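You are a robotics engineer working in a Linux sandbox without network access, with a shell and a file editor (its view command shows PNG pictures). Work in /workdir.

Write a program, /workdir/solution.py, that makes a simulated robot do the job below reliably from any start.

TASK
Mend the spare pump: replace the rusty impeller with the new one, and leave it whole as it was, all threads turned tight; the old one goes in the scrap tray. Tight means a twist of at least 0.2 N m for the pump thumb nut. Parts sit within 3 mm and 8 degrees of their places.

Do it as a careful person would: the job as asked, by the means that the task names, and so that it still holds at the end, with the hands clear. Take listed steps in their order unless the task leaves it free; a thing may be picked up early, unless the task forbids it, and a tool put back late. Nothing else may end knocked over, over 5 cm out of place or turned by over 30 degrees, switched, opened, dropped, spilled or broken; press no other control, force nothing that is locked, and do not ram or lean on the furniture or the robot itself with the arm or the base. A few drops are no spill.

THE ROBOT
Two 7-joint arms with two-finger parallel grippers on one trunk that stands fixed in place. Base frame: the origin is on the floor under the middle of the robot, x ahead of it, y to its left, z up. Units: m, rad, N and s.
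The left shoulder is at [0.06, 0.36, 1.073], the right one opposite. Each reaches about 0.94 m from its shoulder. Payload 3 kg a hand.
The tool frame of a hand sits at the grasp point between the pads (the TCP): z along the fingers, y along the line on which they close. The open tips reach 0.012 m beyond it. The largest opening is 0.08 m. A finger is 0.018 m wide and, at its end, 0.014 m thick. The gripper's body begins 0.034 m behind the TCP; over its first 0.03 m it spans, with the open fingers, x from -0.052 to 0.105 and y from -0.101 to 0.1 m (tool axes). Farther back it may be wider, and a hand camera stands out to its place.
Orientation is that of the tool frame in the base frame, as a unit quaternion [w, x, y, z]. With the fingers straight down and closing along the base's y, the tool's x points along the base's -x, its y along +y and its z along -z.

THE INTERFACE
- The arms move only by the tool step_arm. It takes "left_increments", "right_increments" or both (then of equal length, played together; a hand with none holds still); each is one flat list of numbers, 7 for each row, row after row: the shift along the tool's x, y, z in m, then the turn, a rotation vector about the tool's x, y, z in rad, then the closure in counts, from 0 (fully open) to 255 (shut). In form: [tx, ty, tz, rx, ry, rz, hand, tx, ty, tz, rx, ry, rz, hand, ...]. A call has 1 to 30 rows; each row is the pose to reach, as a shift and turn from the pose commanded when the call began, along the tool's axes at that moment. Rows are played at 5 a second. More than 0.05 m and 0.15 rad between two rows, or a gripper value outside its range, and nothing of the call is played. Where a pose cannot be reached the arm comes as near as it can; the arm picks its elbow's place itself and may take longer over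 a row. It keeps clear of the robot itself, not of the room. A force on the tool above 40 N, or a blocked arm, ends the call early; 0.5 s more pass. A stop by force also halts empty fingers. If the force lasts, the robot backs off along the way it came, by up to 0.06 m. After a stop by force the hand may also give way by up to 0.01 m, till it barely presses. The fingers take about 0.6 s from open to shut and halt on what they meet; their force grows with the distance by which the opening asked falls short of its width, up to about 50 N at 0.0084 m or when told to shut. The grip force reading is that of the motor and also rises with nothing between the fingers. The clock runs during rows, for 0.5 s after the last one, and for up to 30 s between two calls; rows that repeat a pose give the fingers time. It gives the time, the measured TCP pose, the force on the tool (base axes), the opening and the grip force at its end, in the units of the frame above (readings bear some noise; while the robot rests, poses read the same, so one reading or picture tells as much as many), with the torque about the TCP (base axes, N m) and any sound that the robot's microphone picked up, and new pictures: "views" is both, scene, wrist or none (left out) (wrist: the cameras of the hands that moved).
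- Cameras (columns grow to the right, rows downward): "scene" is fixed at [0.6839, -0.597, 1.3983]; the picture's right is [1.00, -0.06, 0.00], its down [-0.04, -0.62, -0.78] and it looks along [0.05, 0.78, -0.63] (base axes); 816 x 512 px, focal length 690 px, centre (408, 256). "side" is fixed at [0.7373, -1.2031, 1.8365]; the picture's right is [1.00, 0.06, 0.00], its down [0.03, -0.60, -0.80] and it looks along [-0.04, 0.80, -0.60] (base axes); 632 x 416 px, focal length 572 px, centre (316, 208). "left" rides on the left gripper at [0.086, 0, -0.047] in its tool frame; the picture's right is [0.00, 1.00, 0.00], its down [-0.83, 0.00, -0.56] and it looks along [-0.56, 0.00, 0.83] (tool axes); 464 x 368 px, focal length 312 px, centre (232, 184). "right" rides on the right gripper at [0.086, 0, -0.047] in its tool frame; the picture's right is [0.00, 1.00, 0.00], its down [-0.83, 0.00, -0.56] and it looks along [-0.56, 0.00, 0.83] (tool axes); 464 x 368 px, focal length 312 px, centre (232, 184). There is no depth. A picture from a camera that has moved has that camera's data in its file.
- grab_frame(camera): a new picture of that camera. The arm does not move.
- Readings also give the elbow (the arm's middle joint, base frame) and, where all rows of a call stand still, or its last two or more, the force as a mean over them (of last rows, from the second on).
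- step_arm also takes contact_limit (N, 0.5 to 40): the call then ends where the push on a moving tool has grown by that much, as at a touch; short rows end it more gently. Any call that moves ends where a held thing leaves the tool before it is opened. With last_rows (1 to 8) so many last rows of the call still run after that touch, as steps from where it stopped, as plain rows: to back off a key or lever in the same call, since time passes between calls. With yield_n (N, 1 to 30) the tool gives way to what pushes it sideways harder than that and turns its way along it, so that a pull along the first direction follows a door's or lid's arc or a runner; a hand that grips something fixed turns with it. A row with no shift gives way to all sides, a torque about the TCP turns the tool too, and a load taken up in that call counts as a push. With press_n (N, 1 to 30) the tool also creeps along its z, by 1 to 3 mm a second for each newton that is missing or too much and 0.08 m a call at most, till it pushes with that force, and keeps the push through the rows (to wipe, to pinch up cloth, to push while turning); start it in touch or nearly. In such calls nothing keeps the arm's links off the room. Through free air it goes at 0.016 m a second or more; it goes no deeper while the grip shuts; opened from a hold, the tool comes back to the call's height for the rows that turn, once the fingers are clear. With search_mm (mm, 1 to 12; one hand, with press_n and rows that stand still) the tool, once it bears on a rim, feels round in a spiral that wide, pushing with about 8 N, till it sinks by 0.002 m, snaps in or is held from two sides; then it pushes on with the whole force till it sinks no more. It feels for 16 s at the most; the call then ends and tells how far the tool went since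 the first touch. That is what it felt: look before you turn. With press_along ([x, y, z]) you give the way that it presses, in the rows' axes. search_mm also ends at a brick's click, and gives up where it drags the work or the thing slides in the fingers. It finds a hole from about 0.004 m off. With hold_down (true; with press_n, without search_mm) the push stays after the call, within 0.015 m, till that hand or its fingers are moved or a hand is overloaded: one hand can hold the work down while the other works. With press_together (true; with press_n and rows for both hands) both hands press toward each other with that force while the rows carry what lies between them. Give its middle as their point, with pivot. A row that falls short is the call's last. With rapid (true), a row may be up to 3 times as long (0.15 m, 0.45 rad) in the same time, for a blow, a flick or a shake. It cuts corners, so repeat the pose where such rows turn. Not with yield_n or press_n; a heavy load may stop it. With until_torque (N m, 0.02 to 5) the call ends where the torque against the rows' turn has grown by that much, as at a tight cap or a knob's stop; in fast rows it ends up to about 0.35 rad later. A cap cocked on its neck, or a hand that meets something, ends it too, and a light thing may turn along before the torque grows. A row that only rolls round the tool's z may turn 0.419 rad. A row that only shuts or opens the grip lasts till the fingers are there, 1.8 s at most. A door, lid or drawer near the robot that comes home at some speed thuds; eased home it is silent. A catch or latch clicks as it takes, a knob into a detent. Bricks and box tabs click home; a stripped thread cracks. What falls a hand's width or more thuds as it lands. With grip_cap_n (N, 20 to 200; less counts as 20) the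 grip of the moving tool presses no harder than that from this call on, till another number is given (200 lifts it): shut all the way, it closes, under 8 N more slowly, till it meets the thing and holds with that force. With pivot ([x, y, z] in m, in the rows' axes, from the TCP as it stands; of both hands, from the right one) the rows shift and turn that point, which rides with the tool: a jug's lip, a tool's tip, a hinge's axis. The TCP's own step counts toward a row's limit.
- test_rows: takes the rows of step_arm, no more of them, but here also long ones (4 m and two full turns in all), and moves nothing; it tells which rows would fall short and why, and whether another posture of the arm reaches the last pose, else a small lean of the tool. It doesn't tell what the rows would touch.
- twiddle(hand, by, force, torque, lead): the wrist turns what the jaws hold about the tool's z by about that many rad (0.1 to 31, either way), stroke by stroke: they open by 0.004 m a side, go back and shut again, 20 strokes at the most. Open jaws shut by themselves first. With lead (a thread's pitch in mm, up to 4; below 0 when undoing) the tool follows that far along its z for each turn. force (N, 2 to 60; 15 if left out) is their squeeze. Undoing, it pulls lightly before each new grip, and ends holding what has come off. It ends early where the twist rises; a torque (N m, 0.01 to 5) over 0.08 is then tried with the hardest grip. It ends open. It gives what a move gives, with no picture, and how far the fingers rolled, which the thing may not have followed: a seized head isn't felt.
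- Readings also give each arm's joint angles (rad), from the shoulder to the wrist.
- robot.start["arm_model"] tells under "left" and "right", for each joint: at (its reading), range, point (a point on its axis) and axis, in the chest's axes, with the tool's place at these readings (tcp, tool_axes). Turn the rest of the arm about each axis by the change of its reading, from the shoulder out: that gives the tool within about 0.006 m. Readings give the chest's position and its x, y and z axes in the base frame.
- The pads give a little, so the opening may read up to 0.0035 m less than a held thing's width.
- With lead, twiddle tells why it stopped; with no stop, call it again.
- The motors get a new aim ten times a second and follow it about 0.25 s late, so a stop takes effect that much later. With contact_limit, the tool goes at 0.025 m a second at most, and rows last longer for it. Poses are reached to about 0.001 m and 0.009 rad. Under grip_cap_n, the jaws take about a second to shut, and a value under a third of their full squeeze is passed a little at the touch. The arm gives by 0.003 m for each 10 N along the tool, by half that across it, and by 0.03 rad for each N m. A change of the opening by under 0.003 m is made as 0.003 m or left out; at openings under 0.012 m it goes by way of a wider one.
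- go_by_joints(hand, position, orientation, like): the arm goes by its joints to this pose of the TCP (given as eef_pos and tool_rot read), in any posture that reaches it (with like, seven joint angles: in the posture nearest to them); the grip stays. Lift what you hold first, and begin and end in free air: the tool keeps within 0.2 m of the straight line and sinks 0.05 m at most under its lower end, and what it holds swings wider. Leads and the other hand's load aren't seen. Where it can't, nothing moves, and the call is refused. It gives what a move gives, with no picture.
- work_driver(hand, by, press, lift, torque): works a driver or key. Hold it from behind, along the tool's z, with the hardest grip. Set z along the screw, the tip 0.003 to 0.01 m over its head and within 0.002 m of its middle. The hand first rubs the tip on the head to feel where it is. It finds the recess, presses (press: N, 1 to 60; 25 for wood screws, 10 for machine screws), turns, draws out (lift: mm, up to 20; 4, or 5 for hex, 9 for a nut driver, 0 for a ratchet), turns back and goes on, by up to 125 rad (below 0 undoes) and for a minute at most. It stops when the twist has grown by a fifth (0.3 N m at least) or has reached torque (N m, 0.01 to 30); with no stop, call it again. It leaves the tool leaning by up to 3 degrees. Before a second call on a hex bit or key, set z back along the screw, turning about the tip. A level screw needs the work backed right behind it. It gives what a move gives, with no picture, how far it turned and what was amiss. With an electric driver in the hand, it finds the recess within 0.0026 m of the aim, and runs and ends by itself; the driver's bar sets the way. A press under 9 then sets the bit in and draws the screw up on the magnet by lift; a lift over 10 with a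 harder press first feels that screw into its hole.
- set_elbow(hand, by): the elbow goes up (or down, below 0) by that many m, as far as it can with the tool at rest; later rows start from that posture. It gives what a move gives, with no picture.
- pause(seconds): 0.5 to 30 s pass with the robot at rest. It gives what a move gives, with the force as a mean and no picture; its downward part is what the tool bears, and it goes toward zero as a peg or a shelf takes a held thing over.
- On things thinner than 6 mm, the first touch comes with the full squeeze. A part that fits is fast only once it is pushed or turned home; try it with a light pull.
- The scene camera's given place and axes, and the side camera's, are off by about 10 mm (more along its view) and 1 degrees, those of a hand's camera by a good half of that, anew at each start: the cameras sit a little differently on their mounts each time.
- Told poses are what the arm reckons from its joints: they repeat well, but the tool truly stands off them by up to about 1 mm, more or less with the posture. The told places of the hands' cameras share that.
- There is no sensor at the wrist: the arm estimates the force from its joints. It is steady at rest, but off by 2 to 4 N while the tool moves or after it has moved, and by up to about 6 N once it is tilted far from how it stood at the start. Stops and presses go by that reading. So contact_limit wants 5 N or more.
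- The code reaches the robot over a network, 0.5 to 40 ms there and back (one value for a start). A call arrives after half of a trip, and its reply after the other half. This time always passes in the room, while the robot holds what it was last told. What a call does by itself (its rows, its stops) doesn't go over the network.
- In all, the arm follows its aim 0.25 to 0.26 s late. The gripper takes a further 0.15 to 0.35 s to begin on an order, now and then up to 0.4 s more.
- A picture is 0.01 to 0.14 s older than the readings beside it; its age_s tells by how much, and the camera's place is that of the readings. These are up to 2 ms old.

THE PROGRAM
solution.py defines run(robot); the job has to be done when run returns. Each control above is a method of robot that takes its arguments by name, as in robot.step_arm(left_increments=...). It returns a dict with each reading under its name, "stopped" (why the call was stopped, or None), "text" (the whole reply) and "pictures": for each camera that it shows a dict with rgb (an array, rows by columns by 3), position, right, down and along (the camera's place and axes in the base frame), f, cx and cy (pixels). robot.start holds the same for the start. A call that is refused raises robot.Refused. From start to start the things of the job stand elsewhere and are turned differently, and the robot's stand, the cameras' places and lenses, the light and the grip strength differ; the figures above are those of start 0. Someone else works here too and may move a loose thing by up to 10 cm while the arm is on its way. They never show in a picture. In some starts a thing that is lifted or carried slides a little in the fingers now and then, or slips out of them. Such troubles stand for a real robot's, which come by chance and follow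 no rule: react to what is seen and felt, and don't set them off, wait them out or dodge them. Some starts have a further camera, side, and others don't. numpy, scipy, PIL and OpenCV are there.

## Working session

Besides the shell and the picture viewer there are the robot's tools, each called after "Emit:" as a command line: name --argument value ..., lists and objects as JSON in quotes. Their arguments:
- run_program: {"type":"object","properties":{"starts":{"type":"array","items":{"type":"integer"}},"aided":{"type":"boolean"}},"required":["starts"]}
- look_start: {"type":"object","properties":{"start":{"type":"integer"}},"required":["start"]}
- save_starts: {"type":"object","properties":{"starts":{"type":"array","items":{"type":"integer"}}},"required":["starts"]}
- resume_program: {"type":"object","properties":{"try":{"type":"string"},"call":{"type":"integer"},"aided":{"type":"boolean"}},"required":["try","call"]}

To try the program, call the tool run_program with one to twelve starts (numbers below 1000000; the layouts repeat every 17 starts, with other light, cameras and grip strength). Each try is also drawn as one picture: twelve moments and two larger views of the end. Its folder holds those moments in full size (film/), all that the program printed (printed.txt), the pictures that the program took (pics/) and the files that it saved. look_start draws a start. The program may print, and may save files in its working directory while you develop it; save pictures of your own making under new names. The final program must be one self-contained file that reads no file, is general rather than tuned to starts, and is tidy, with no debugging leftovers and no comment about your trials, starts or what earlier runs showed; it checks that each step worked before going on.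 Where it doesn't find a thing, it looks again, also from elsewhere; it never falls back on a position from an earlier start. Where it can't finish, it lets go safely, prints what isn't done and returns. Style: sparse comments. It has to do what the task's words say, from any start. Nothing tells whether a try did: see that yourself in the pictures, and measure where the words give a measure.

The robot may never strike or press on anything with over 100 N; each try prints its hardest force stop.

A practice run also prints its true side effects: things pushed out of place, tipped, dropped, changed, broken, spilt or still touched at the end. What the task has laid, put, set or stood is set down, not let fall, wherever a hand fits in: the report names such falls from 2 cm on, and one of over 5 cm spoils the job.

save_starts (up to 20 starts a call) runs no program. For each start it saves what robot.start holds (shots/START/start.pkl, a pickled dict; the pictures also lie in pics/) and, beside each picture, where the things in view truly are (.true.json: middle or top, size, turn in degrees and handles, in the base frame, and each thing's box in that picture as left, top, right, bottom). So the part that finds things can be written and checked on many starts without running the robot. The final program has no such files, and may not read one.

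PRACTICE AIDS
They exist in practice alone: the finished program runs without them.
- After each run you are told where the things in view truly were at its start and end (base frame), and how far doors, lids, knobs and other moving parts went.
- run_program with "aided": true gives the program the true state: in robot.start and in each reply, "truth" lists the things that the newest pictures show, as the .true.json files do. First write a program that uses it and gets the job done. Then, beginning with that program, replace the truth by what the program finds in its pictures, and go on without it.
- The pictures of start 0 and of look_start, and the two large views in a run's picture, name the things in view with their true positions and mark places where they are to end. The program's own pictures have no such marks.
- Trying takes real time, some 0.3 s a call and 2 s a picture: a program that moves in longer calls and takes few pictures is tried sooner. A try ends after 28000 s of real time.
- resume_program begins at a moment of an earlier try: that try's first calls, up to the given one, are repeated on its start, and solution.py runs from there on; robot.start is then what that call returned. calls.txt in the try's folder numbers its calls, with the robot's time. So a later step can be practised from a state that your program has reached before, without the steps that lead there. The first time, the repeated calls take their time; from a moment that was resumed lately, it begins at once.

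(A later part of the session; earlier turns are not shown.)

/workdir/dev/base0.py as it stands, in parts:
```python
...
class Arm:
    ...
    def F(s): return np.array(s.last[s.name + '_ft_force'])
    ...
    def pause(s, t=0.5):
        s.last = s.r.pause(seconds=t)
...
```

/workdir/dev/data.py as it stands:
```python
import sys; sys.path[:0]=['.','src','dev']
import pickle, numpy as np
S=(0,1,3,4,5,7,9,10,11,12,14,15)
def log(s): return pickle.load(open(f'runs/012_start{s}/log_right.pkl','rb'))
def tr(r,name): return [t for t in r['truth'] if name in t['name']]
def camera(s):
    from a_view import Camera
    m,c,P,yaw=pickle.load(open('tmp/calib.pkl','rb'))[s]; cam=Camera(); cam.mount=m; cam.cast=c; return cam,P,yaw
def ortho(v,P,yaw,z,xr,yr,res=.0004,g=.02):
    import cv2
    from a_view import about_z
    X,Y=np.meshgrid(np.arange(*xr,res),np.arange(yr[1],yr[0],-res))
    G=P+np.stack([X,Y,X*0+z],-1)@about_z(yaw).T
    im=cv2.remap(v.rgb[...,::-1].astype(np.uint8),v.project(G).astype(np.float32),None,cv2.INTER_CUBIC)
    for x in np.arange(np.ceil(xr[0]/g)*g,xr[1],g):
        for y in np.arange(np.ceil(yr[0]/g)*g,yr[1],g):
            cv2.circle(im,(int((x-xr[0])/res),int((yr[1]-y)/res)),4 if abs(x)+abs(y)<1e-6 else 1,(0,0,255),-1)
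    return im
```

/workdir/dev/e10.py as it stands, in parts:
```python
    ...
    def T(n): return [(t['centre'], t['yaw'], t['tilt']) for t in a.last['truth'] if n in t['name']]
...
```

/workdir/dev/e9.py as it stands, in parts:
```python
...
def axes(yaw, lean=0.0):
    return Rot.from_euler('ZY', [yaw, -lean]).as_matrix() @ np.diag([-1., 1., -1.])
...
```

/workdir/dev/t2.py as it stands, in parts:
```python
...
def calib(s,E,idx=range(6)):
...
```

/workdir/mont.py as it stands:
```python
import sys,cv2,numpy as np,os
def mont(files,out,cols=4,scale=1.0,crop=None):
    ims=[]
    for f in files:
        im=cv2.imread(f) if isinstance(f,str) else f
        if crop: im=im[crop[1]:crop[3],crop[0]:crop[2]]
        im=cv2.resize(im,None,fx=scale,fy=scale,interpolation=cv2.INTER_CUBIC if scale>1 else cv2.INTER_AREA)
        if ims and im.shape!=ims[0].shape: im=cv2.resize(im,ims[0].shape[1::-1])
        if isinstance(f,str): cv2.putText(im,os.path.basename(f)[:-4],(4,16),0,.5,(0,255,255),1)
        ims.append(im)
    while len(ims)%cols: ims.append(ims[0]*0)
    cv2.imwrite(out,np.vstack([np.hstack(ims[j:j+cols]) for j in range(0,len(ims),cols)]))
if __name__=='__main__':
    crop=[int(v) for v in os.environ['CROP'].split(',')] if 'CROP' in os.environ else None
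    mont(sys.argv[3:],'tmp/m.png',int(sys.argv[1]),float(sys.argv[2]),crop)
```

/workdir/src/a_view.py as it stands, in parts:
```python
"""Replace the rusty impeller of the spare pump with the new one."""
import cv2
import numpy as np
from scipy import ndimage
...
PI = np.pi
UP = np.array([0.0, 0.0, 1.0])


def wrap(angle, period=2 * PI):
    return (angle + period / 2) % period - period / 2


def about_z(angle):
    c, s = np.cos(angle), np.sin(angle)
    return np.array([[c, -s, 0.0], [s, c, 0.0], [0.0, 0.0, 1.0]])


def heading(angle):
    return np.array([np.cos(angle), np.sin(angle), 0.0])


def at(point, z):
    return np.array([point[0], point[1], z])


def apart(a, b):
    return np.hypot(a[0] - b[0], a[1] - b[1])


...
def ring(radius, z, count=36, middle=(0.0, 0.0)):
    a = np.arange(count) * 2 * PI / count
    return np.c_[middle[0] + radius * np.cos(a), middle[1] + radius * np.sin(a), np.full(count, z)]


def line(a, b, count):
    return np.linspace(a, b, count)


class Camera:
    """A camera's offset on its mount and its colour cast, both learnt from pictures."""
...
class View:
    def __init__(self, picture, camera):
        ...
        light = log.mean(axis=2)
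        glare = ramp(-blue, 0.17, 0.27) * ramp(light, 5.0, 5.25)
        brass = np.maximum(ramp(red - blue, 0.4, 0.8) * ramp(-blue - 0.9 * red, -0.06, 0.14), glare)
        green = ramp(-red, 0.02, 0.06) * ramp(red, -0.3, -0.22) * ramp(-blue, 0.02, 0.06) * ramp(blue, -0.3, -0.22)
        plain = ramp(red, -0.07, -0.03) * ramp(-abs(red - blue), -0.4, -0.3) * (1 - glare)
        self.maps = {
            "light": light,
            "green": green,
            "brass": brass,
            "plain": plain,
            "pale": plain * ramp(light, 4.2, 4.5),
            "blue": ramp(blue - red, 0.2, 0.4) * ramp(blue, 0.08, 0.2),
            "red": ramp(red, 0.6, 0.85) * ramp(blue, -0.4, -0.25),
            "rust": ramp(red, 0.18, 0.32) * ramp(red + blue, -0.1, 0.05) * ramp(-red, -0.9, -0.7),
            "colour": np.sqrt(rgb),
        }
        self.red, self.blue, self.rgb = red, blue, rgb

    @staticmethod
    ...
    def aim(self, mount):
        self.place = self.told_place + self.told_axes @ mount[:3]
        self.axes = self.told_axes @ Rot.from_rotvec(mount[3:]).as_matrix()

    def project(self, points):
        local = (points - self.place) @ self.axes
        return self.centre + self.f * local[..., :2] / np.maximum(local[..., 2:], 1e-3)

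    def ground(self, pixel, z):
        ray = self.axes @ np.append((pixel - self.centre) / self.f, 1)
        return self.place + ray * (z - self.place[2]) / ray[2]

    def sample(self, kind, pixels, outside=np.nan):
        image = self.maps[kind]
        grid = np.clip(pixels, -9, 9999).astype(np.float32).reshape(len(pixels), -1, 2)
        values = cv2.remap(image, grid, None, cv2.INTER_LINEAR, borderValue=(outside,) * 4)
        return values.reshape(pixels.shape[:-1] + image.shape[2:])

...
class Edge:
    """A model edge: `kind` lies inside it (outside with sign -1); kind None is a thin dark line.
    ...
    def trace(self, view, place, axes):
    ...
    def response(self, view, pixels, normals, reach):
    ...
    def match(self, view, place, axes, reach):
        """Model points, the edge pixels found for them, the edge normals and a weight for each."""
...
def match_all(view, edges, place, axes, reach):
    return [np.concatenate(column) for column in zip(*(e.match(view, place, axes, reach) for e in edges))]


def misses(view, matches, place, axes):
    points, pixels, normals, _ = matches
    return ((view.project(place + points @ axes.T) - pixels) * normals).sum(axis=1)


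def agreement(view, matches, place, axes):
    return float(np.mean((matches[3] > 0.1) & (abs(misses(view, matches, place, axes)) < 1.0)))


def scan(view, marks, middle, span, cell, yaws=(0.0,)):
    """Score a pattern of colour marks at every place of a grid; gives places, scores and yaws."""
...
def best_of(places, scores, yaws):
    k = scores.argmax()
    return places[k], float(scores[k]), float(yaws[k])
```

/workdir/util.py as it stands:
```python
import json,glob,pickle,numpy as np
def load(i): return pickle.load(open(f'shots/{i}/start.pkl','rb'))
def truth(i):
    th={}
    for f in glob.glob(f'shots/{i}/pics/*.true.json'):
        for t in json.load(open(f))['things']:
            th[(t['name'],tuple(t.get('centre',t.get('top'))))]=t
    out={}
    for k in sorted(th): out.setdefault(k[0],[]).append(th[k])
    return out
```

View /workdir/tmp/m.png

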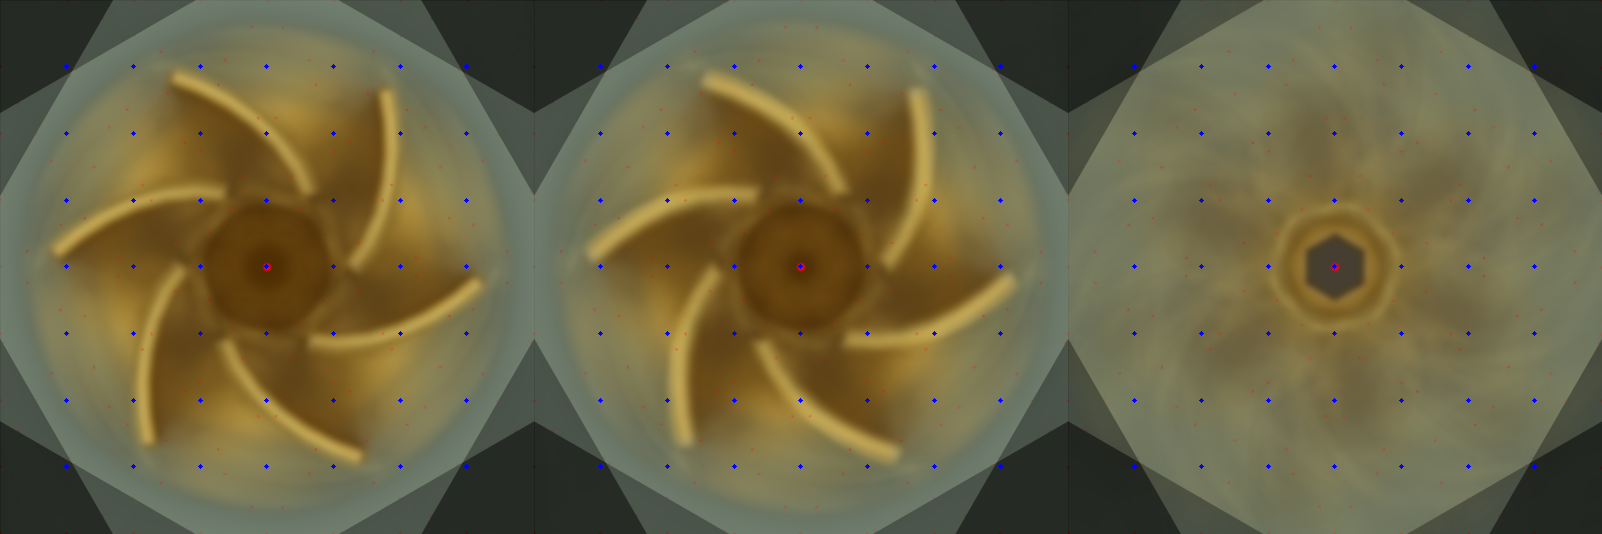

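```bash
cd /workdir && cat > src/b_parts.py <<'E'


def polygon(corners, count):
    return np.vstack([line(a, b, count + 2)[1:-1] for a, b in zip(corners, np.roll(corners, -1, axis=0))])


def rectangle(x0, x1, y0, y1, z, count):
    return polygon(np.array([[x0, y0, z], [x1, y0, z], [x1, y1, z], [x0, y1, z]]), count)


def rings(*sizes, count=90, middle=(0.0, 0.0)):
    return np.vstack([ring(radius, z, count, middle) for radius, z in sizes])


def vane(k, aside=0.0):
    radius = np.linspace(0.015, 0.031, 10)
    angle = k * PI / 3 + 1.1 * np.log(radius / 0.013)
    across = angle + np.arctan(1.1) - PI / 2
    return np.c_[radius * np.cos(angle) + aside * np.cos(across), radius * np.sin(angle) + aside * np.sin(across), np.full(10, 0.0145)]


# Shapes. Each thing's origin is the middle of its underside; the pump's lies on the bench under its shaft.
STUDS = [0.058 * heading(a) for a in np.radians([330, 210, 90])]
NUT_BODY = rings((0.0075, 0.0), (0.01336, 0.0064), (0.01336, 0.0138), (0.01236, 0.0148))
NUT_EDGES = [Edge(NUT_BODY, "brass", outline=True), Edge(ring(0.0042, 0.015, 20), "light", -1)]
INLET_EDGES = [Edge(ring(0.0118, 0.0395), "light", -1), Edge(ring(0.018, 0.0395), "light", 0)]
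COVER_EDGES = INLET_EDGES + [Edge(ring(radius, 0.01, 16, s), "light", 0) for s in STUDS for radius in (0.0043, 0.006)]
DISC_EDGES = [Edge(rings((0.0328, 0.0005), (0.0328, 0.003), count=120), "brass", outline=True)]
IMPELLER_EDGES = (DISC_EDGES + [Edge(polygon(ring(0.0051, 0.036, 6) @ about_z(PI / 6).T, 5), "brass", -1)]
                  + [Edge(vane(k, side * 0.001)[::side], "light", weight=0.6) for k in range(6) for side in (1, -1)])
PUMP_EDGES = ([Edge(NUT_BODY + at(s, 0.062), "brass", outline=True) for s in STUDS]
              + [Edge(ring(0.0118, 0.0915), "light", -1), Edge(ring(0.018, 0.0915), "light"), Edge(ring(0.0414, 0.052, 60), None)])

THREE_NUTS = [("brass", np.vstack([ring(0.009, 0.077, 8, s) for s in STUDS]), 1.0),
              ("brass", np.vstack([ring(0.019, 0.074, 8, s) for s in STUDS]), -0.5)]
PUMP_MARKS = [("brass", np.vstack([ring(0.007, 0.075, 3, s) for s in STUDS]), 0.3),
              ("brass", line([0.09, 0.03, 0.04], [0.105, 0.03, 0.04], 3), 0.1),
              ("blue", ring(0.043, 0.045, 12), 0.25),
              ("plain", rectangle(-0.135, -0.075, -0.01, 0.025, 0.025, 2), 0.15),
              ("green", rectangle(-0.18, 0.14, -0.085, 0.095, 0.0, 5), 0.2),
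              ("pale", rectangle(-0.18, 0.14, -0.085, 0.095, 0.0, 5), -0.2)]
TRAY_MARKS = [("red", rectangle(-0.061, 0.061, -0.051, 0.051, 0.028, 8), 0.7),
              ("red", rectangle(-0.04, 0.04, -0.03, 0.03, 0.015, 3), 0.3),
              ("red", rectangle(-0.071, 0.071, -0.061, 0.061, 0.028, 8), -0.3)]
NUT_MARKS = [("brass", ring(0.009, 0.01, 12), 1.0), ("brass", ring(0.021, 0.01, 16), -1.0)]
IMPELLER_MARKS = [("brass", rings((0.013, 0.006), (0.027, 0.006), count=16), 1.0), ("brass", ring(0.042, 0.006, 24), -1.0)]
RUSTY_MARKS = [("rust", rings((0.013, 0.006), (0.026, 0.006), count=16), 1.0), ("rust", ring(0.042, 0.006, 24), -0.5)]
COVER_MARKS = [("plain", ring(0.015, 0.0395, 12), 0.5), ("plain", ring(0.015, 0.012, 12), 0.5),
               ("green", ring(0.034, 0.026, 16), 0.4), ("green", ring(0.075, 0.0, 16), 0.2)]


def fit(view, edges, place, axes, slack=(0.01, 0.01, 0, 0, 0, 0), reaches=(5, 3, 2)):
    """Shift and turn a model, each way about as far as its slack, till its edges lie on the picture's."""
    slack = np.array(slack, float)
    free = slack > 0

    def pose(x):
        change = np.zeros(6)
        change[free] = x * slack[free]
        return place + change[:3], Rot.from_rotvec(change[3:]).as_matrix() @ axes

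    x = np.zeros(free.sum())
    for reach in reaches:
        found = match_all(view, edges, *pose(x), reach)
        x = least_squares(lambda y: np.r_[misses(view, found, *pose(y)) * found[3], 0.5 * y], x, loss="cauchy", f_scale=reach / 4, ftol=1e-4).x
    return *pose(x), agreement(view, found, *pose(x))


def yaw_of(axes):
    return np.arctan2(axes[1, 0], axes[0, 0])


def best_yaw(view, edges, place, yaws):
    def strength(yaw):
        return sum(np.tanh(e.response(view, *e.trace(view, place, about_z(yaw))[1:], 1)[1].max(axis=1)).sum() for e in edges)

    return max(yaws, key=strength)


def see_impeller(view, middle, span, rise=0.001):
    place, score, _ = best_of(*scan(view, IMPELLER_MARKS, middle, span, 0.002))
    if score < 0.5:
        return None
    place, _, _ = fit(view, DISC_EDGES, place, np.eye(3), reaches=(8, 4, 2))
    yaw = best_yaw(view, IMPELLER_EDGES[1:], place, np.radians(np.arange(0, 60, 2)))
    return fit(view, IMPELLER_EDGES, place, about_z(yaw), (0.005, 0.005, rise, 0, 0, 0.1), (3, 2, 2))


def see_cover(view, middle, span, rise=0.001):
    place, score, _ = best_of(*scan(view, COVER_MARKS, middle, span, 0.002))
    if score < 1.0:
        return None
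    starts = place + np.vstack([[0, 0, 0], ring(0.005, 0, 6)])
    place, _, _ = max((fit(view, INLET_EDGES, p, np.eye(3), reaches=(7, 3, 2)) for p in starts), key=lambda f: f[2])
    yaw = best_yaw(view, COVER_EDGES[2:], place, np.radians(np.arange(0, 120, 0.75)))
    return fit(view, COVER_EDGES, place, about_z(yaw), (0.005, 0.005, rise, 0, 0, 0.1), (3, 2, 2))
E
cat > dev/lib.py <<'E'
import sys; sys.path[:0]=['.','src','dev']
from data import *
from mont import mont
import glob
np.set_printoptions(suppress=True,linewidth=200,legacy='1.25')
for f in sorted(glob.glob('/workdir/src/[a-y]_*.py')): exec(compile(open(f).read(),f,'exec'))
def draw(v,E,P,A,k=2,half=None):
    im=cv2.resize(v.rgb[...,::-1].astype(np.uint8),None,fx=k,fy=k,interpolation=cv2.INTER_CUBIC)
    M=match_all(v,E,P,A,2)
    for q,w,u in zip(M[1],M[3],v.project(P+M[0]@A.T)):
        cv2.circle(im,tuple(np.rint((u+.5)*k-.5).clip(-9,9999).astype(int).tolist()),1,(0,0,255),-1)
        if w>.1: cv2.circle(im,tuple(np.rint((q+.5)*k-.5).astype(int).tolist()),1,(0,255,0),-1)
    if half: im=cv2.getRectSubPix(im,(2*half*k,2*half*k),tuple((v.project(P+M[0].mean(0)@A.T)*k).tolist()))
    return im
def offs(v,E,P,A): return [round(float(np.median(np.r_[-misses(v,m,P,A)[m[3]>.3],0])),2) for m in (e.match(v,P,A,2) for e in E)]
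E
cat > dev/t6.py <<'E'
from lib import *
import t2
# start 2 calibration
L=pickle.load(open('runs/003_start2/log.pkl','rb'))
t2.log=lambda s:L
_,cam,V,Ms,P,yaw,dp,dy=t2.calib(2,PUMP_EDGES,(0,1,2,3,8)); print(cam.mount,dp,dy)
C=pickle.load(open('tmp/calib.pkl','rb')); C[2]=(cam.mount,cam.cast,P,yaw); pickle.dump(C,open('tmp/calib.pkl','wb'))
for s in S:
    L=log(s); cam,P,yaw=camera(s); o=[]
    for l in L:
        t=tr(l[1],'new')
        if l[0]!='imp' or not t: continue
        v=View(l[1]['pictures']['right'],cam); t=t[0]; p0=at(t['centre'],.74)
        r=see_impeller(v,p0+[.01,.02,0],.1)
        o.append(r and f"{((r[0]-p0)*1000).round(1)} {np.degrees(wrap(yaw_of(r[1])-np.radians(t['yaw']),PI/3)):.1f} {r[2]:.2f}")
    print(s,*o,sep=' | ')
cam,P,yaw=camera(2); ims=[]
for l in pickle.load(open('runs/014_start2/log_right.pkl','rb')):
    if l[0]=='cover':
        v=View(l[1]['pictures']['right'],cam); r=see_cover(v,np.array([.72,-.3,.74]),.1); print(r[0],np.degrees(yaw_of(r[1])),r[2],offs(v,COVER_EDGES,*r[:2]),tr(l[1],'cover')[0]['centre']); ims.append(draw(v,COVER_EDGES,*r[:2],half=130))
for l in pickle.load(open('runs/013_start2/log_right.pkl','rb'))[:4]:
    v=View(l[1]['pictures']['right'],cam); p,sc,_=best_of(*scan(v,NUT_MARKS,np.array([.535,-.146,.74]),.02,.001)); r=fit(v,NUT_EDGES,p,np.eye(3),reaches=(8,4,2)); print(sc,r[0],r[2],offs(v,NUT_EDGES,*r[:2]))
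ims.append(draw(v,NUT_EDGES,*r[:2],half=130))
mont(ims,'tmp/m.png',3,1)
E
python3 dev/t6.py
```

```text
[-0.01059669 -0.00343316 -0.00974042 -0.00146663 -0.00345511 -0.00445148] [-0.00032962  0.00107444  0.        ] 0.007662841195734238
0 | [ 0.3 -0.8 -0. ] 1.5 0.82 | [ 0.  -0.7  0.5] 1.5 0.78 | [-0.1 -0.3  0.3] 0.8 0.82
1 | [ 1.3 -0.8 -0.3] 1.2 0.79 | [ 1.7  0.7 -1.3] 0.3 0.74 | [ 1.3 -0.7  0.1] 1.6 0.77
3 | [-0.4 -0.5 -0.2] 0.9 0.78 | [-0.5 -0.4  0.3] 0.6 0.71 | [-0.5 -0.4  0. ] 1.2 0.75
4 | [-0.2  0.1 -0.4] 1.0 0.81 | [ 0.5  0.8 -1. ] 0.5 0.78 | [ 1.  1. -2.] 0.2 0.79
5 | [ 0.   0.2 -0.6] 1.0 0.77 | [ 0.9  0.1 -0.9] 0.1 0.65 | [ 0.4 -0.8 -0.1] 0.9 0.76
7 | [ 1.2  0.8 -0. ] 0.7 0.80 | [0.9 1.  0. ] 0.7 0.75 | [ 0.6 -0.1  0.2] 1.0 0.80
9 | [-0.1 -0.1  0. ] 0.9 0.82 | [ 0.1  0.4 -0.5] 0.5 0.80 | [0.4 0.3 0.3] 0.8 0.82
10 | [ 0.9 -0.4 -0.3] 1.1 0.78 | [ 0.5 -0.6  0.3] 0.9 0.68 | [1.2 0.3 0.1] 0.8 0.74
11 | [ 0.7  0.1 -1.2] 0.0 0.77 | [ 1.1  0.3 -1.2] -0.6 0.68 | [-0.2 -0.7 -1.3] 0.3 0.44
12 | [ 0.1  0.3 -0.3] 0.1 0.82 | [-0.2  0.7 -0.4] -0.1 0.74 | [-0.4  0.3  0.6] 0.5 0.79
14 | [ 0.3 -0.  -0.5] 1.2 0.78 | [ 0.4 -0.1  0. ] 1.2 0.75 | [ 0.1 -0.   0.2] 0.8 0.83
15 | [ 0.4 -0.4 -0.9] 0.6 0.75 | [-0.3  0.8  0.1] 1.7 0.63 | [ 0.  -0.4 -0. ] 1.5 0.68 | [ 0.5  0.3 -0.7] 1.3 0.73
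[ 0.73163301 -0.30865964  0.73938388] 75.3545098732101 0.6488095238095238 [0.15, -0.19, -0.17, 0.39, 0.0, 0.07, 0.09, 0.19] [0.739, -0.302, 0.76]
[ 0.73117826 -0.30869402  0.73994837] 75.41392440194682 0.9702380952380952 [-0.28, -0.1, -0.34, 0.39, 0.05, 0.46, -0.13, 0.6] [0.739, -0.302, 0.76]
1.0 [ 0.5346338  -0.14598823  0.74      ] 0.95 [0.38, -0.34]
1.0 [ 0.53493772 -0.14578826  0.74      ] 0.8166666666666667 [0.27, 0.19]
1.0 [ 0.53429923 -0.14566258  0.74      ] 0.9666666666666667 [0.49, -0.25]
0.8770053386688232 [ 0.53455731 -0.14559246  0.74      ] 0.9166666666666666 [0.59, -0.22]
```

View /workdir/tmp/m.png

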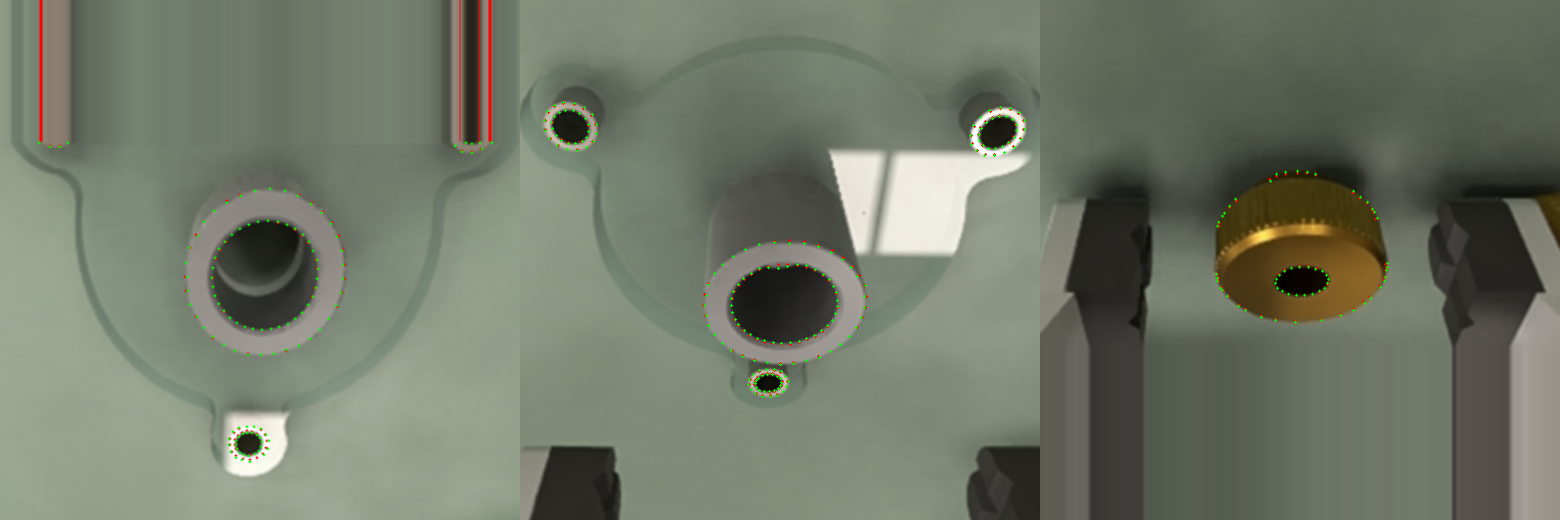

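```bash
cd /workdir && cat > dev/t7.py <<'E'
from lib import *
from util import *
import time
t0=time.time()
for s in range(34):
    st=load(s); T=truth(s); c=np.array(T['rusty impeller'][0]['centre']); y=np.radians(T['rusty impeller'][0]['yaw']); o=[]
    for name in ('scene','side','right','left'):
        if name not in st['pictures']: o.append('none'); continue
        v=View(st['pictures'][name],Camera()); mid=np.array([.65,0,.74])
        p,sc,yy=best_of(*scan(v,PUMP_MARKS,mid,.45,.006,np.radians(np.arange(0,360,7.5))))
        q,si,_=best_of(*scan(v,IMPELLER_MARKS,mid,.5,.005))
        r,stt,_=best_of(*scan(v,TRAY_MARKS,mid,.5,.005,np.radians(np.arange(0,180,15))))
        e=lambda a,b: '' if apart(a,b)<.08 else '!'
        o.append(f"P{sc:.2f}{e(p,c)}{'' if abs(wrap(yy-y))<.2 else 'y'} I{si:.2f}{e(q,T['new impeller'][0]['centre'])} T{stt:.2f}{e(r,T['scrap tray'][0]['centre'])}".ljust(21))
    print(s,*o)
print(time.time()-t0)
E
python3 dev/t7.py
```

```text
0 P0.74 I0.99 T0.85     P0.69 I0.99 T0.87     P0.70 I0.96 T0.19!    P0.65 I0.71 T0.97    
1 P0.77 I0.98 T0.88     P0.72 I0.88 T0.88     P0.84 I0.97 T0.36     P0.55 I0.40! T0.97   
2 P0.83 I0.99 T0.84     P0.84 I0.99 T0.93     P0.80 I0.99 T0.19!    P0.67 I0.50! T0.92   
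3 P0.71 I0.99 T0.98     P0.79 I0.99 T0.96     P0.65 I1.00 T0.19!    P0.50y I0.40! T0.59  
4 P0.80 I0.99 T0.93     P0.80 I0.57 T0.42     P0.49 I0.43! T0.19!   P0.78 I0.91 T0.87    
5 P0.82 I0.97 T0.84     P0.80 I0.87 T0.91     P0.58 I0.96 T0.19!    P0.61 I0.49! T0.82   
6 P0.80 I1.00 T0.91     P0.76 I1.00 T0.93     P0.72 I0.99 T0.19!    P0.55 I0.55! T0.77   
7 P0.77 I0.96 T0.85     P0.61 I0.90 T0.89     P0.74 I0.99 T0.19!    P0.59 I0.54 T0.94    
8 P0.81 I0.86 T0.90     P0.75 I0.99 T0.90     P0.87 I0.97 T0.19!    P0.63 I0.54! T0.56   
9 P0.82 I0.99 T0.90     P0.73 I0.90 T0.94     P0.72 I0.97 T0.19!    P0.67 I0.54! T0.62   
10 P0.74 I0.98 T0.81     P0.68 I0.93 T0.88     P0.63 I0.98 T0.19!    P0.61 I0.63! T0.64   
11 P0.83 I1.00 T0.92     P0.74 I0.94 T0.97     P0.79 I0.99 T0.21     P0.84 I0.98 T0.53    
12 P0.77 I1.00 T0.91     P0.67 I0.90 T0.89     P0.80 I0.99 T0.19!    P0.43y I0.53! T0.19! 
13 P0.74 I0.82 T0.90     P0.80 I0.96 T0.88     P0.49y I0.93 T0.19!   P0.52y I0.70! T0.19! 
14 P0.77 I0.99 T0.87     P0.77 I0.91 T0.95     P0.54 I0.98 T0.19!    P0.62 I0.60! T0.86   
15 P0.82 I0.99 T0.89     P0.73 I0.96 T0.96     P0.49 I0.99 T0.19!    P0.57 I0.46! T0.75   
16 P0.76 I0.99 T0.91     P0.83 I0.75 T0.98     P0.62 I0.94 T0.19!    P0.61 I0.54! T0.95   
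17 P0.78 I0.98 T0.91     P0.73 I0.97 T0.85     P0.79 I0.98 T0.19!    P0.60 I0.91 T0.94    
18 P0.77 I1.00 T0.85     P0.74 I0.97 T0.87     P0.78 I0.98 T0.19!    P0.54 I0.49! T0.99   
19 P0.73 I0.93 T0.91     P0.76 I0.99 T0.92     P0.77 I0.99 T0.19!    P0.78 I0.69! T0.48   
20 P0.81 I0.99 T0.92     P0.66 I0.91 T0.95     P0.78 I0.96 T0.19!    P0.38 I0.51! T0.22   
21 P0.84 I1.00 T0.94     P0.71 I0.95 T0.92     P0.49 I0.48! T0.21!   P0.66 I0.49! T0.96   
22 P0.76 I0.99 T0.86     P0.56 I0.95 T0.00!    P0.66 I0.99 T0.19!    P0.53 I0.47! T0.84   
23 P0.78 I1.00 T0.90     P0.75 I0.98 T0.89     P0.82 I0.98 T0.19!    P0.83 I0.79 T0.78    
24 P0.82 I1.00 T0.86     P0.78 I0.95 T0.92     P0.68 I0.97 T0.19!    P0.70 I0.80 T0.95    
25 P0.70 I0.87 T0.93     P0.77 I0.98 T0.74     P0.50y I0.98 T0.19!   P0.80 I0.66! T0.66   
26 P0.78 I0.99 T0.91     P0.78 I0.97 T0.92     P0.49 I1.00 T0.19!    P0.56 I0.44! T0.92   
27 P0.75 I0.99 T0.89     P0.68 I0.85 T0.94     P0.74 I0.96 T0.19!    P0.49 I0.59! T0.46   
28 P0.75 I0.91 T0.95     P0.77 I0.99 T0.90     P0.50 I1.00 T0.19!    P0.41!y I0.14! T0.19 
29 P0.73 I0.98 T0.88     P0.78 I0.75 T0.91     P0.79 I0.99 T0.19!    P0.57 I0.60! T0.19!  
30 P0.68 I0.96 T0.94     P0.84 I0.96 T0.57     P0.51 I0.99 T0.19!    P0.67 I0.66! T0.83   
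31 P0.83 I0.99 T0.93     P0.66 I0.74 T0.80     P0.81 I0.99 T0.22     P0.80 I0.69 T0.95    
32 P0.75 I0.99 T0.73     P0.75 I0.99 T0.95     P0.61 I0.98 T0.19!    P0.71 I0.45! T0.97   
33 P0.79 I0.85 T0.92     P0.76 I0.99 T0.89     P0.67 I0.93 T0.19!    P0.79 I0.49! T0.56   
15.68770170211792
```

```bash
cd /workdir && python3 - <<'E'
s=open('src/b_parts.py').read()
s=s.replace('''reaches=(5, 3, 2)):
    """Shift''','''reaches=(5, 3, 2), frame=np.eye(3)):
    """Shift''').replace('return place + change[:3], Rot.from_rotvec(change[3:]).as_matrix() @ axes','return place + frame @ change[:3], Rot.from_rotvec(frame @ change[3:]).as_matrix() @ axes')
s=s.replace('angle = k * PI / 3 + 1.1 * np.log(radius / 0.013)','angle = k * PI / 3 + 1.1 * np.log(radius / 0.01287)').replace('np.full(10, 0.0145)','np.full(10, 0.0141)')
s=s.replace('(0.01336, 0.0064), (0.01336, 0.0138), (0.01236, 0.0148)','(0.0134, 0.0063), (0.0134, 0.0138), (0.0124, 0.0148)')
open('src/b_parts.py','w').write(s)
E
cat > dev/t8.py <<'E'
from lib import *
def toolR(l):
    w,x,y,z=l['right_tool_rot']; return Rot.from_quat([x,y,z,w]).as_matrix()
def test(v,l,E,p0,A0,spin):
    R=toolR(l); F=about_z(np.arctan2(-R[1,0],-R[0,0])); o=[]
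    for d in ([0,0,0,0],[0,.003,0,0],[.002,0,0,0],[0,0,.1,.05]):
        p,A,a=fit(v,E,p0+F@[d[0],0,d[1]],Rot.from_rotvec(F@[0,d[2],d[3]]).as_matrix()@A0,(.003,.0005,.003,0,.1,spin),(14,8,4,2,2),F)
        e=F.T@(p-p0)*1000; r=np.degrees(F.T@Rot.from_matrix(A@A0.T).as_rotvec())
        o.append(f'{e[0]:5.1f}{e[1]:5.1f}{e[2]:5.1f} t{r[1]:5.1f} y{r[2]:5.1f} a{a:.2f}')
    print(*o,sep=' |')
for s in S:
    L=log(s); cam,P,yaw=camera(s)
    l=[l for l in L if l[0]=='held'][1]
    v=View(l[1]['pictures']['right'],cam); t=tr(l[1],'new')[0]
    test(v,l[2],IMPELLER_EDGES,np.array(t['centre'])-UP*.018,about_z(np.radians(t['yaw'])),.1)
cam,P,yaw=camera(2)
for l in pickle.load(open('runs/013_start2/log_right.pkl','rb')):
    if l[0]=='nutheld': test(View(l[1]['pictures']['right'],cam),l[2],NUT_EDGES,np.array(l[2]['right_eef_pos'])-UP*.016,np.eye(3),0)
for l in pickle.load(open('runs/014_start2/log_right.pkl','rb')):
    if l[0]=='coverheld': test(View(l[1]['pictures']['right'],cam),l[2],COVER_EDGES,np.array(l[2]['right_eef_pos'])-UP*.0314,about_z(-PI/4),.1)
E
python3 dev/t8.py
```

```text
 -0.2 -0.6  0.2 t  0.7 y -0.1 a0.41 | -0.2 -0.7  0.2 t  0.7 y -0.5 a0.32 | -0.2 -0.6  0.2 t  0.7 y -0.2 a0.42 | -0.2 -0.6  0.3 t  0.5 y  0.3 a0.40
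  0.2 -0.5  0.1 t  1.1 y  0.4 a0.43 |  0.2 -0.5  0.1 t  0.9 y  0.3 a0.42 |  0.3 -0.5  0.1 t  0.9 y  0.5 a0.42 |  0.2 -0.5 -0.0 t  1.4 y  0.6 a0.43
 -1.2  0.3  0.4 t  1.4 y -0.6 a0.52 | -1.2  0.3  0.4 t  1.4 y -0.6 a0.52 | -1.2  0.3  0.4 t  1.3 y -0.7 a0.53 | -1.2  0.3  0.4 t  1.4 y -0.6 a0.53
  0.2  0.3 -0.5 t  1.9 y  0.8 a0.47 |  0.2  0.3 -0.4 t  1.6 y  0.3 a0.46 |  0.1  0.3 -0.5 t  2.0 y  0.7 a0.48 |  0.2  0.3 -0.5 t  2.1 y  0.8 a0.46
 -0.7 -0.3  0.1 t  1.2 y -0.7 a0.47 | -0.7 -0.3  0.1 t  1.3 y -0.7 a0.48 | -0.7 -0.3  0.1 t  1.3 y -0.7 a0.47 | -0.7 -0.3  0.0 t  1.3 y -0.7 a0.47
  0.3 -0.6  0.3 t  1.2 y -1.6 a0.35 |  0.4 -0.3  1.3 t -1.5 y  0.3 a0.35 |  0.4 -0.3  1.3 t -1.5 y  0.3 a0.34 |  0.3 -0.3  0.4 t  1.1 y  0.4 a0.32
 -0.2 -0.0  0.2 t  1.0 y -0.0 a0.42 | -0.1 -0.0  0.8 t -0.5 y -0.1 a0.39 | -0.1 -0.0  0.2 t  1.0 y  0.0 a0.45 | -0.2 -0.0  0.2 t  1.1 y  0.2 a0.45
  0.4 -1.3 -0.0 t  0.1 y  0.1 a0.47 |  0.4 -1.3  0.0 t  0.1 y  0.1 a0.46 |  0.4 -1.3 -0.0 t  0.1 y  0.1 a0.46 |  0.4 -1.3 -0.0 t  0.0 y  0.2 a0.46
 -0.3 -1.1 -0.4 t  1.2 y -0.9 a0.49 | -0.3 -1.1 -0.3 t  1.1 y -1.0 a0.48 | -0.3 -1.1 -0.4 t  1.2 y -0.9 a0.51 | -0.3 -1.1 -0.3 t  1.0 y -0.7 a0.49
 -0.2  0.0  0.8 t  1.4 y -1.2 a0.45 | -0.2  0.0  1.0 t  1.0 y -1.4 a0.39 | -0.2  0.0  0.9 t  1.3 y -1.1 a0.44 | -0.2  0.1  0.8 t  1.5 y -1.0 a0.44
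 -0.5 -0.2  0.0 t -0.5 y -0.5 a0.29 | -0.2 -0.3  0.2 t -1.8 y -1.2 a0.30 | -0.4 -0.3  0.3 t -1.7 y -0.8 a0.29 | -0.6 -0.2 -0.3 t  0.4 y -0.6 a0.31
 -0.5 -0.1  0.3 t  0.9 y -0.1 a0.38 | -0.5 -0.1  0.2 t  1.0 y -0.1 a0.38 | -0.5 -0.1  0.3 t  0.9 y -0.0 a0.37 | -0.6 -0.1  0.2 t  1.2 y -0.2 a0.37
 -0.4 -0.1  0.5 t  0.0 y  0.0 a0.90 | -0.1 -0.0  0.4 t -0.2 y  0.0 a0.88 | -0.1 -0.0  0.4 t -0.2 y  0.0 a0.87 | -0.5 -0.1  0.6 t  0.1 y  2.9 a0.90
 -0.7 -0.0  0.9 t -0.2 y  0.0 a0.85 | -0.7 -0.0  0.9 t -0.2 y  0.0 a0.85 | -0.6 -0.0  0.8 t -0.3 y  0.0 a0.85 | -1.5 -0.2  1.3 t  0.4 y  2.9 a0.85
 -0.4  0.3  0.5 t -0.1 y  0.0 a0.92 | -0.4  0.3  0.5 t -0.1 y  0.0 a0.90 | -0.3  0.3  0.5 t -0.1 y  0.0 a0.92 | -0.1  0.2  0.4 t -0.2 y  2.9 a0.92
 -2.1  0.0 -1.8 t  3.5 y  0.4 a0.51 | -1.5 -0.1 -0.4 t  0.6 y  0.4 a0.63 | -1.4 -0.1 -0.4 t  0.5 y  0.4 a0.63 | -2.2 -0.3 -2.0 t  9.2 y  4.3 a0.26
 -2.0 -0.1 -1.8 t  3.6 y  0.3 a0.44 | -1.1 -0.1 -0.4 t  0.5 y  0.4 a0.59 | -1.0 -0.2 -0.2 t  0.1 y  0.3 a0.56 | -1.0  0.0 -1.0 t  7.4 y  5.4 a0.29
 -1.9  0.2 -2.2 t  4.3 y  0.9 a0.47 | -3.6  0.3 -2.2 t 10.1 y -1.4 a0.27 | -2.0  0.1 -1.9 t  3.7 y  0.4 a0.48 | -1.1  0.2 -1.2 t  7.0 y  4.9 a0.34
 -1.1  0.2 -1.9 t  3.9 y  1.3 a0.48 | -0.4 -0.0 -0.1 t  0.1 y  0.8 a0.56 | -1.1  0.2 -2.0 t  3.9 y  1.3 a0.47 | -0.3  0.7 -2.3 t  8.7 y  5.8 a0.32
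 -1.6  0.1 -0.5 t  2.9 y  1.6 a0.48 | -1.7  0.1 -0.5 t  2.9 y  1.6 a0.48 | -1.6  0.1 -0.5 t  2.9 y  1.5 a0.46 | -2.2  0.2 -2.2 t  6.6 y  2.2 a0.44
 -1.1  0.0 -0.9 t  3.0 y -3.7 a0.46 | -0.5 -0.1  0.1 t  6.1 y  0.5 a0.34 | -1.1  0.1 -0.9 t  3.1 y -3.6 a0.44 | -1.4 -0.4 -1.0 t  9.4 y  1.8 a0.32
```

```bash
cd /workdir && python3 - <<'E'
s=open('src/a_view.py').read()
s=s.replace('import cv2\n','from collections import namedtuple\n\nimport cv2\n')
s=s.replace('UP = np.array([0.0, 0.0, 1.0])\n','''UP = np.array([0.0, 0.0, 1.0])
USUAL_BENCH_HEIGHT = 0.74
PITCH = 0.00125
THREAD = 0.0076


class Trouble(Exception):
    """A step cannot be finished."""


class Lost(Trouble):
    """The held thing has left the fingers."""


class Misfit(Trouble):
    """The held thing does not go into its place."""
''')
s=s.replace('''        self.red, self.blue, self.rgb = red, blue, rgb
''','')
open('src/a_view.py','w').write(s)
s=open('src/b_parts.py').read()
a=s.index('# Shapes.'); b=s.index('def fit(')
s=s[:a]+'''def impeller_edges(colour):
    return ([Edge(rings((0.0328, 0.0005), (0.0328, 0.003), count=120), colour, outline=True),
             Edge(polygon(ring(0.0051, 0.036, 6) @ about_z(PI / 6).T, 5), colour, -1)]
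            + [Edge(vane(k, side * 0.001)[::side], "light", weight=0.6) for k in range(6) for side in (1, -1)])


def impeller_marks(colour):
    return [(colour, rings((0.013, 0.006), (0.027, 0.006), count=16), 1.0), (colour, ring(0.042, 0.006, 24), -1.0)]


# A part's origin is the middle of its underside; the pump's lies on the bench under its shaft.
# The first `round` edges do not depend on the part's turn; `tiers` are the radii and heights of its bulk.
Shape = namedtuple("Shape", "marks edges round period tiers grip width seat")
STUDS = [0.058 * heading(a) for a in np.radians([330, 210, 90])]
STUD_TOP = 0.079
NUT_BODY = rings((0.0075, 0.0), (0.0134, 0.0063), (0.0134, 0.0138), (0.0124, 0.0148))
NUT = Shape(
    marks=[("brass", ring(0.009, 0.01, 12), 1.0), ("brass", ring(0.021, 0.01, 16), -1.0)],
    edges=[Edge(NUT_BODY, "brass", outline=True), Edge(ring(0.0041, 0.015, 20), "light", -1)],
    round=2, period=None, tiers=[(0.0135, 0.015)], grip=0.0155, width=0.026, seat=0.062)
COVER = Shape(
    marks=[("plain", ring(0.015, 0.0395, 12), 0.5), ("plain", ring(0.015, 0.012, 12), 0.5),
           ("other", ring(0.034, 0.026, 16), -0.5), ("other", ring(0.075, 0.0, 16), -0.2)],
    edges=[Edge(ring(0.0118, 0.0395), "light", -1), Edge(rings((0.018, 0.01), (0.018, 0.0395)), "plain", outline=True)]
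    + [Edge(ring(0.0042, 0.0101, 16, s), "light", -1) for s in STUDS] + [Edge(ring(0.0061, 0.0101, 16, s), "plain") for s in STUDS],
    round=2, period=2 * PI / 3, tiers=[(0.069, 0.01), (0.018, 0.04)], grip=0.03, width=0.0357, seat=0.052)
NEW = Shape(
    marks=impeller_marks("brass"), edges=impeller_edges("brass"),
    round=1, period=PI / 3, tiers=[(0.033, 0.015), (0.0095, 0.036)], grip=0.033, width=0.0184, seat=0.033)
RUSTY = NEW._replace(marks=impeller_marks("rust"), edges=impeller_edges("rust"))

TRAY_MARKS = [("red", rectangle(-0.061, 0.061, -0.051, 0.051, 0.028, 8), 0.7),
              ("red", rectangle(-0.04, 0.04, -0.03, 0.03, 0.015, 3), 0.3),
              ("red", rectangle(-0.071, 0.071, -0.061, 0.061, 0.028, 8), -0.3)]
PUMP_MARKS = [("brass", np.vstack([ring(0.007, 0.075, 3, s) for s in STUDS]), 0.3),
              ("brass", line([0.09, 0.03, 0.04], [0.105, 0.03, 0.04], 3), 0.1),
              ("blue", ring(0.043, 0.045, 12), 0.25),
              ("plain", rectangle(-0.135, -0.075, -0.01, 0.025, 0.025, 2), 0.15),
              ("green", rectangle(-0.18, 0.14, -0.085, 0.095, 0.0, 5), 0.2),
              ("pale", rectangle(-0.18, 0.14, -0.085, 0.095, 0.0, 5), -0.2)]
THREE_NUTS = [("brass", np.vstack([ring(0.009, 0.077, 8, s) for s in STUDS]), 1.0),
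              ("brass", np.vstack([ring(0.019, 0.074, 8, s) for s in STUDS]), -0.5)]
PUMP_EDGES = ([Edge(NUT_BODY + at(s, NUT.seat), "brass", outline=True) for s in STUDS]
              + [Edge(ring(0.0118, 0.0915), "light", -1), Edge(ring(0.018, 0.0915), "light"), Edge(ring(0.0414, 0.052, 60), None)])
# Plate, motor, outlet, housing and studs, each as x, y, half length, half width, corner radius and height.
PUMP_BLOCKS = ([(-0.039, -0.001, 0.109, 0.059, 0, 0.006), (-0.1, 0.01, 0.05, 0.023, 0, 0.056), (0.072, 0.03, 0.041, 0.014, 0, 0.056),
                (0, 0, 0, 0, 0.048, 0.052)] + [(*s[:2], 0, 0, *size) for s in STUDS for size in ((0.011, 0.052), (0.004, STUD_TOP))])


'''+s[b:]
a=s.index('def see_impeller')
s=s[:a]+'''def fit_upright(view, shape, place, rise=0.0005):
    """The place, axes and fit quality of an upright part that stands about here."""
    slack = (0.01, 0.01, rise, 0, 0, 0)
    starts = place + np.vstack([[0, 0, 0], ring(0.004, 0, 4)])
    place, axes, quality = max((fit(view, shape.edges[:shape.round], p, np.eye(3), slack, (8, 4, 2)) for p in starts), key=lambda f: f[2])
    if shape.period is None:
        return place, axes, quality
    yaw = best_yaw(view, shape.edges[shape.round:], place, np.arange(0, shape.period, 0.001 / shape.tiers[0][0]))
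    return fit(view, shape.edges, place, about_z(yaw), (0.005, 0.005, rise, 0, 0, 0.1), (3, 2, 2))


def match_pump(view, origin, yaw):
    place, _, yaw = best_of(*scan(view, THREE_NUTS, origin, 0.03, 0.0015, yaw + np.radians(np.arange(-6, 7, 2))))
    place, axes, quality = max((fit(view, PUMP_EDGES, place + share * (view.place - place - 0.077 * UP), about_z(yaw), (0.02, 0.02, 0.02, 0, 0, 0.1), (6, 3, 2))
                                for share in (0, -0.06, 0.06)), key=lambda f: f[2])
    return match_all(view, PUMP_EDGES, place, axes, 2) if quality > 0.5 else None


def calibrate(sightings, origin, yaw):
    """Fit the camera's mount and the pump's place on the bench to several views of the closed pump."""
    views = [view for view, _ in sightings]
    found = [matches for _, matches in sightings]
    spread = np.array([0.005, 0.005, 0.01, 0.008, 0.008, 0.012, 0.1, 0.1, 0.5])

    def pump(x):
        change = x * spread
        for view in views:
            view.aim(change[:6])
        return origin + at(change[6:8], 0), about_z(yaw + change[8])

    def residuals(x):
        pose = pump(x)
        return np.concatenate([misses(v, m, *pose) * m[3] for v, m in zip(views, found)] + [x])

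    x = least_squares(residuals, np.zeros(9)).x
    for _ in range(2):
        x = least_squares(residuals, x, loss="soft_l1", f_scale=0.5).x
        found = [match_all(v, PUMP_EDGES, *pump(x), 2) for v in views]
    views[0].camera.mount = (x * spread)[:6]
    return pump(x)[0], yaw + x[8] * spread[8]
'''
open('src/b_parts.py','w').write(s)
s=open('src/a_view.py').read()
s=s.replace('''            "brass": brass,
''','''            "other": 1 - green,
            "brass": brass,
''')
a=s.index('    def ground('); b=s.index('    def sample(')
s=s[:a]+s[b:]
open('src/a_view.py','w').write(s)
s=open('dev/lib.py').read()
s=s.replace('def draw(',"View.rgb=property(lambda v:v.maps['colour']**2)\ndef draw(")
open('dev/lib.py','w').write(s)
E
cat > src/c_arm.py <<'E'


# The hand points down; `yaw` is the way its camera looks, and `lean` tips the fingers that way.
Pose = namedtuple("Pose", "place yaw lean")


def raised(pose, by):
    return pose._replace(place=pose.place + by * UP)


def tool_axes(yaw, lean):
    yaw, lean = np.broadcast_arrays(yaw, lean)
    c, s, upright, tipped = np.cos(yaw), np.sin(yaw), np.cos(lean), np.sin(lean)
    rows = [[-upright * c, -s, tipped * c], [-upright * s, c, tipped * s], [-tipped, 0 * c, -upright]]
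    return np.moveaxis(np.array(rows), (0, 1), (-2, -1))


def along(poses, step, turn):
    """Evenly spaced poses on the way through the given ones, without the first."""
    table = np.array([[*p.place, p.yaw, p.lean] for p in poses])
    change = np.diff(table, axis=0)
    rows = np.r_[0, np.cumsum(np.maximum(np.linalg.norm(change[:, :3], axis=1) / step, np.hypot(*change[:, 3:].T) / turn) + 1e-9)]
    even = np.linspace(0, rows[-1], int(rows[-1]) + 2)[1:]
    return [Pose(r[:3], r[3], r[4]) for r in np.array([np.interp(even, rows, column) for column in table.T]).T]


class Arm:
    def __init__(self, robot, name):
        self.robot, self.name, self.reply = robot, name, robot.start
        self.side = 1 if name == "left" else -1
        self.shoulder = np.array(robot.start["chest position"]) + [0.06, 0.36 * self.side, 0]
        self.rest = Pose(self.shoulder + [0.3, 0.09 * self.side, 0.05], 0.0, 0.0)
        self.camera = Camera()
        self.pump = None
        self.opening = 0.08
        self.ordered = self.place, self.axes
        self.pose = self.measured()

    @property
    def place(self):
        return np.array(self.reply[self.name + "_eef_pos"], float)

    @property
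    def axes(self):
        return Rot.from_quat(np.roll(self.reply[self.name + "_tool_rot"], -1)).as_matrix()

    @property
    def width(self):
        return self.reply[self.name + "_gripper_width"]

    def bearing(self, place):
        return np.arctan2(place[..., 1] - self.shoulder[1], place[..., 0] - self.shoulder[0])

    def measured(self):
        axes = self.axes
        rough = self.bearing(self.place) + self.side * self.reply[self.name + "_joint angles"][6]
        return Pose(self.place, rough + wrap(np.arctan2(-axes[0, 1], axes[1, 1]) - rough), np.arctan2(-axes[2, 0], -axes[2, 2]))

    def reaches(self, pose, spare=0.0):
        fingers = tool_axes(pose.yaw, pose.lean)[..., 2]
        wrist = pose.place - 0.207 * fingers - self.shoulder
        ahead = (wrist * fingers).sum(axis=-1)
        aside = np.sqrt((wrist ** 2).sum(axis=-1) - ahead ** 2) - 0.088
        roll = self.side * (pose.yaw - self.bearing(pose.place))
        return (np.hypot(ahead, aside) < 0.707 - spare) & (aside > 0.2) & (roll > -3.4) & (roll < 1.85)

    def play(self, steps, **options):
        """Play (pose, opening) rows, where no pose means standing still; tells why they were stopped."""
        for first in range(0, len(steps), 30):
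            place, axes = origin, frame = self.ordered
            rows = []
            for pose, opening in steps[first:first + 30]:
                if pose is not None:
                    self.pose, place, axes = pose, pose.place, tool_axes(pose.yaw, pose.lean)
                rows += [*frame.T @ (place - origin), *Rot.from_matrix(frame.T @ axes).as_rotvec(), round(255 * (1 - opening / 0.08))]
                self.opening = opening
            self.reply = self.robot.step_arm(**{self.name + "_increments": [round(float(v), 7) for v in rows]}, **options)
            stopped = self.reply["stopped"]
            self.ordered = place, axes
            if stopped and "row's line" in stopped:
                way = place - origin
                place = origin + way * np.clip((self.place - origin) @ way / (way @ way + 1e-12), 0, 1)
                self.ordered, self.pose = (place, axes), self.pose._replace(place=place)
            elif stopped or "press_n" in options:
                self.ordered, self.pose = (self.place, self.axes), self.measured()
            if stopped:
                return stopped
        return None

    def move(self, pose, step=0.02, turn=0.14, **options):
        return self.play([(p, self.opening) for p in along([self.pose, pose], step, turn)], **options)

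    def trim(self):
        """In free air, take up most of the gap between the pose asked for and the pose reached."""
        place, axes = self.ordered
        twist = Rot.from_matrix(self.axes @ axes.T).as_rotvec()
        self.ordered = place + 0.7 * (self.place - place), Rot.from_rotvec(0.5 * twist).as_matrix() @ axes

    def fingers(self, opening, **options):
        self.play([(None, opening)], **options)

    def lower(self, pose, beyond):
        """Go down gently to the pose, and a little beyond, till the hand bears; tells how far above the pose it is."""
        for _ in range(3):
            before = self.place[2]
            stopped = self.move(raised(pose, -beyond), 0.003, contact_limit=6)
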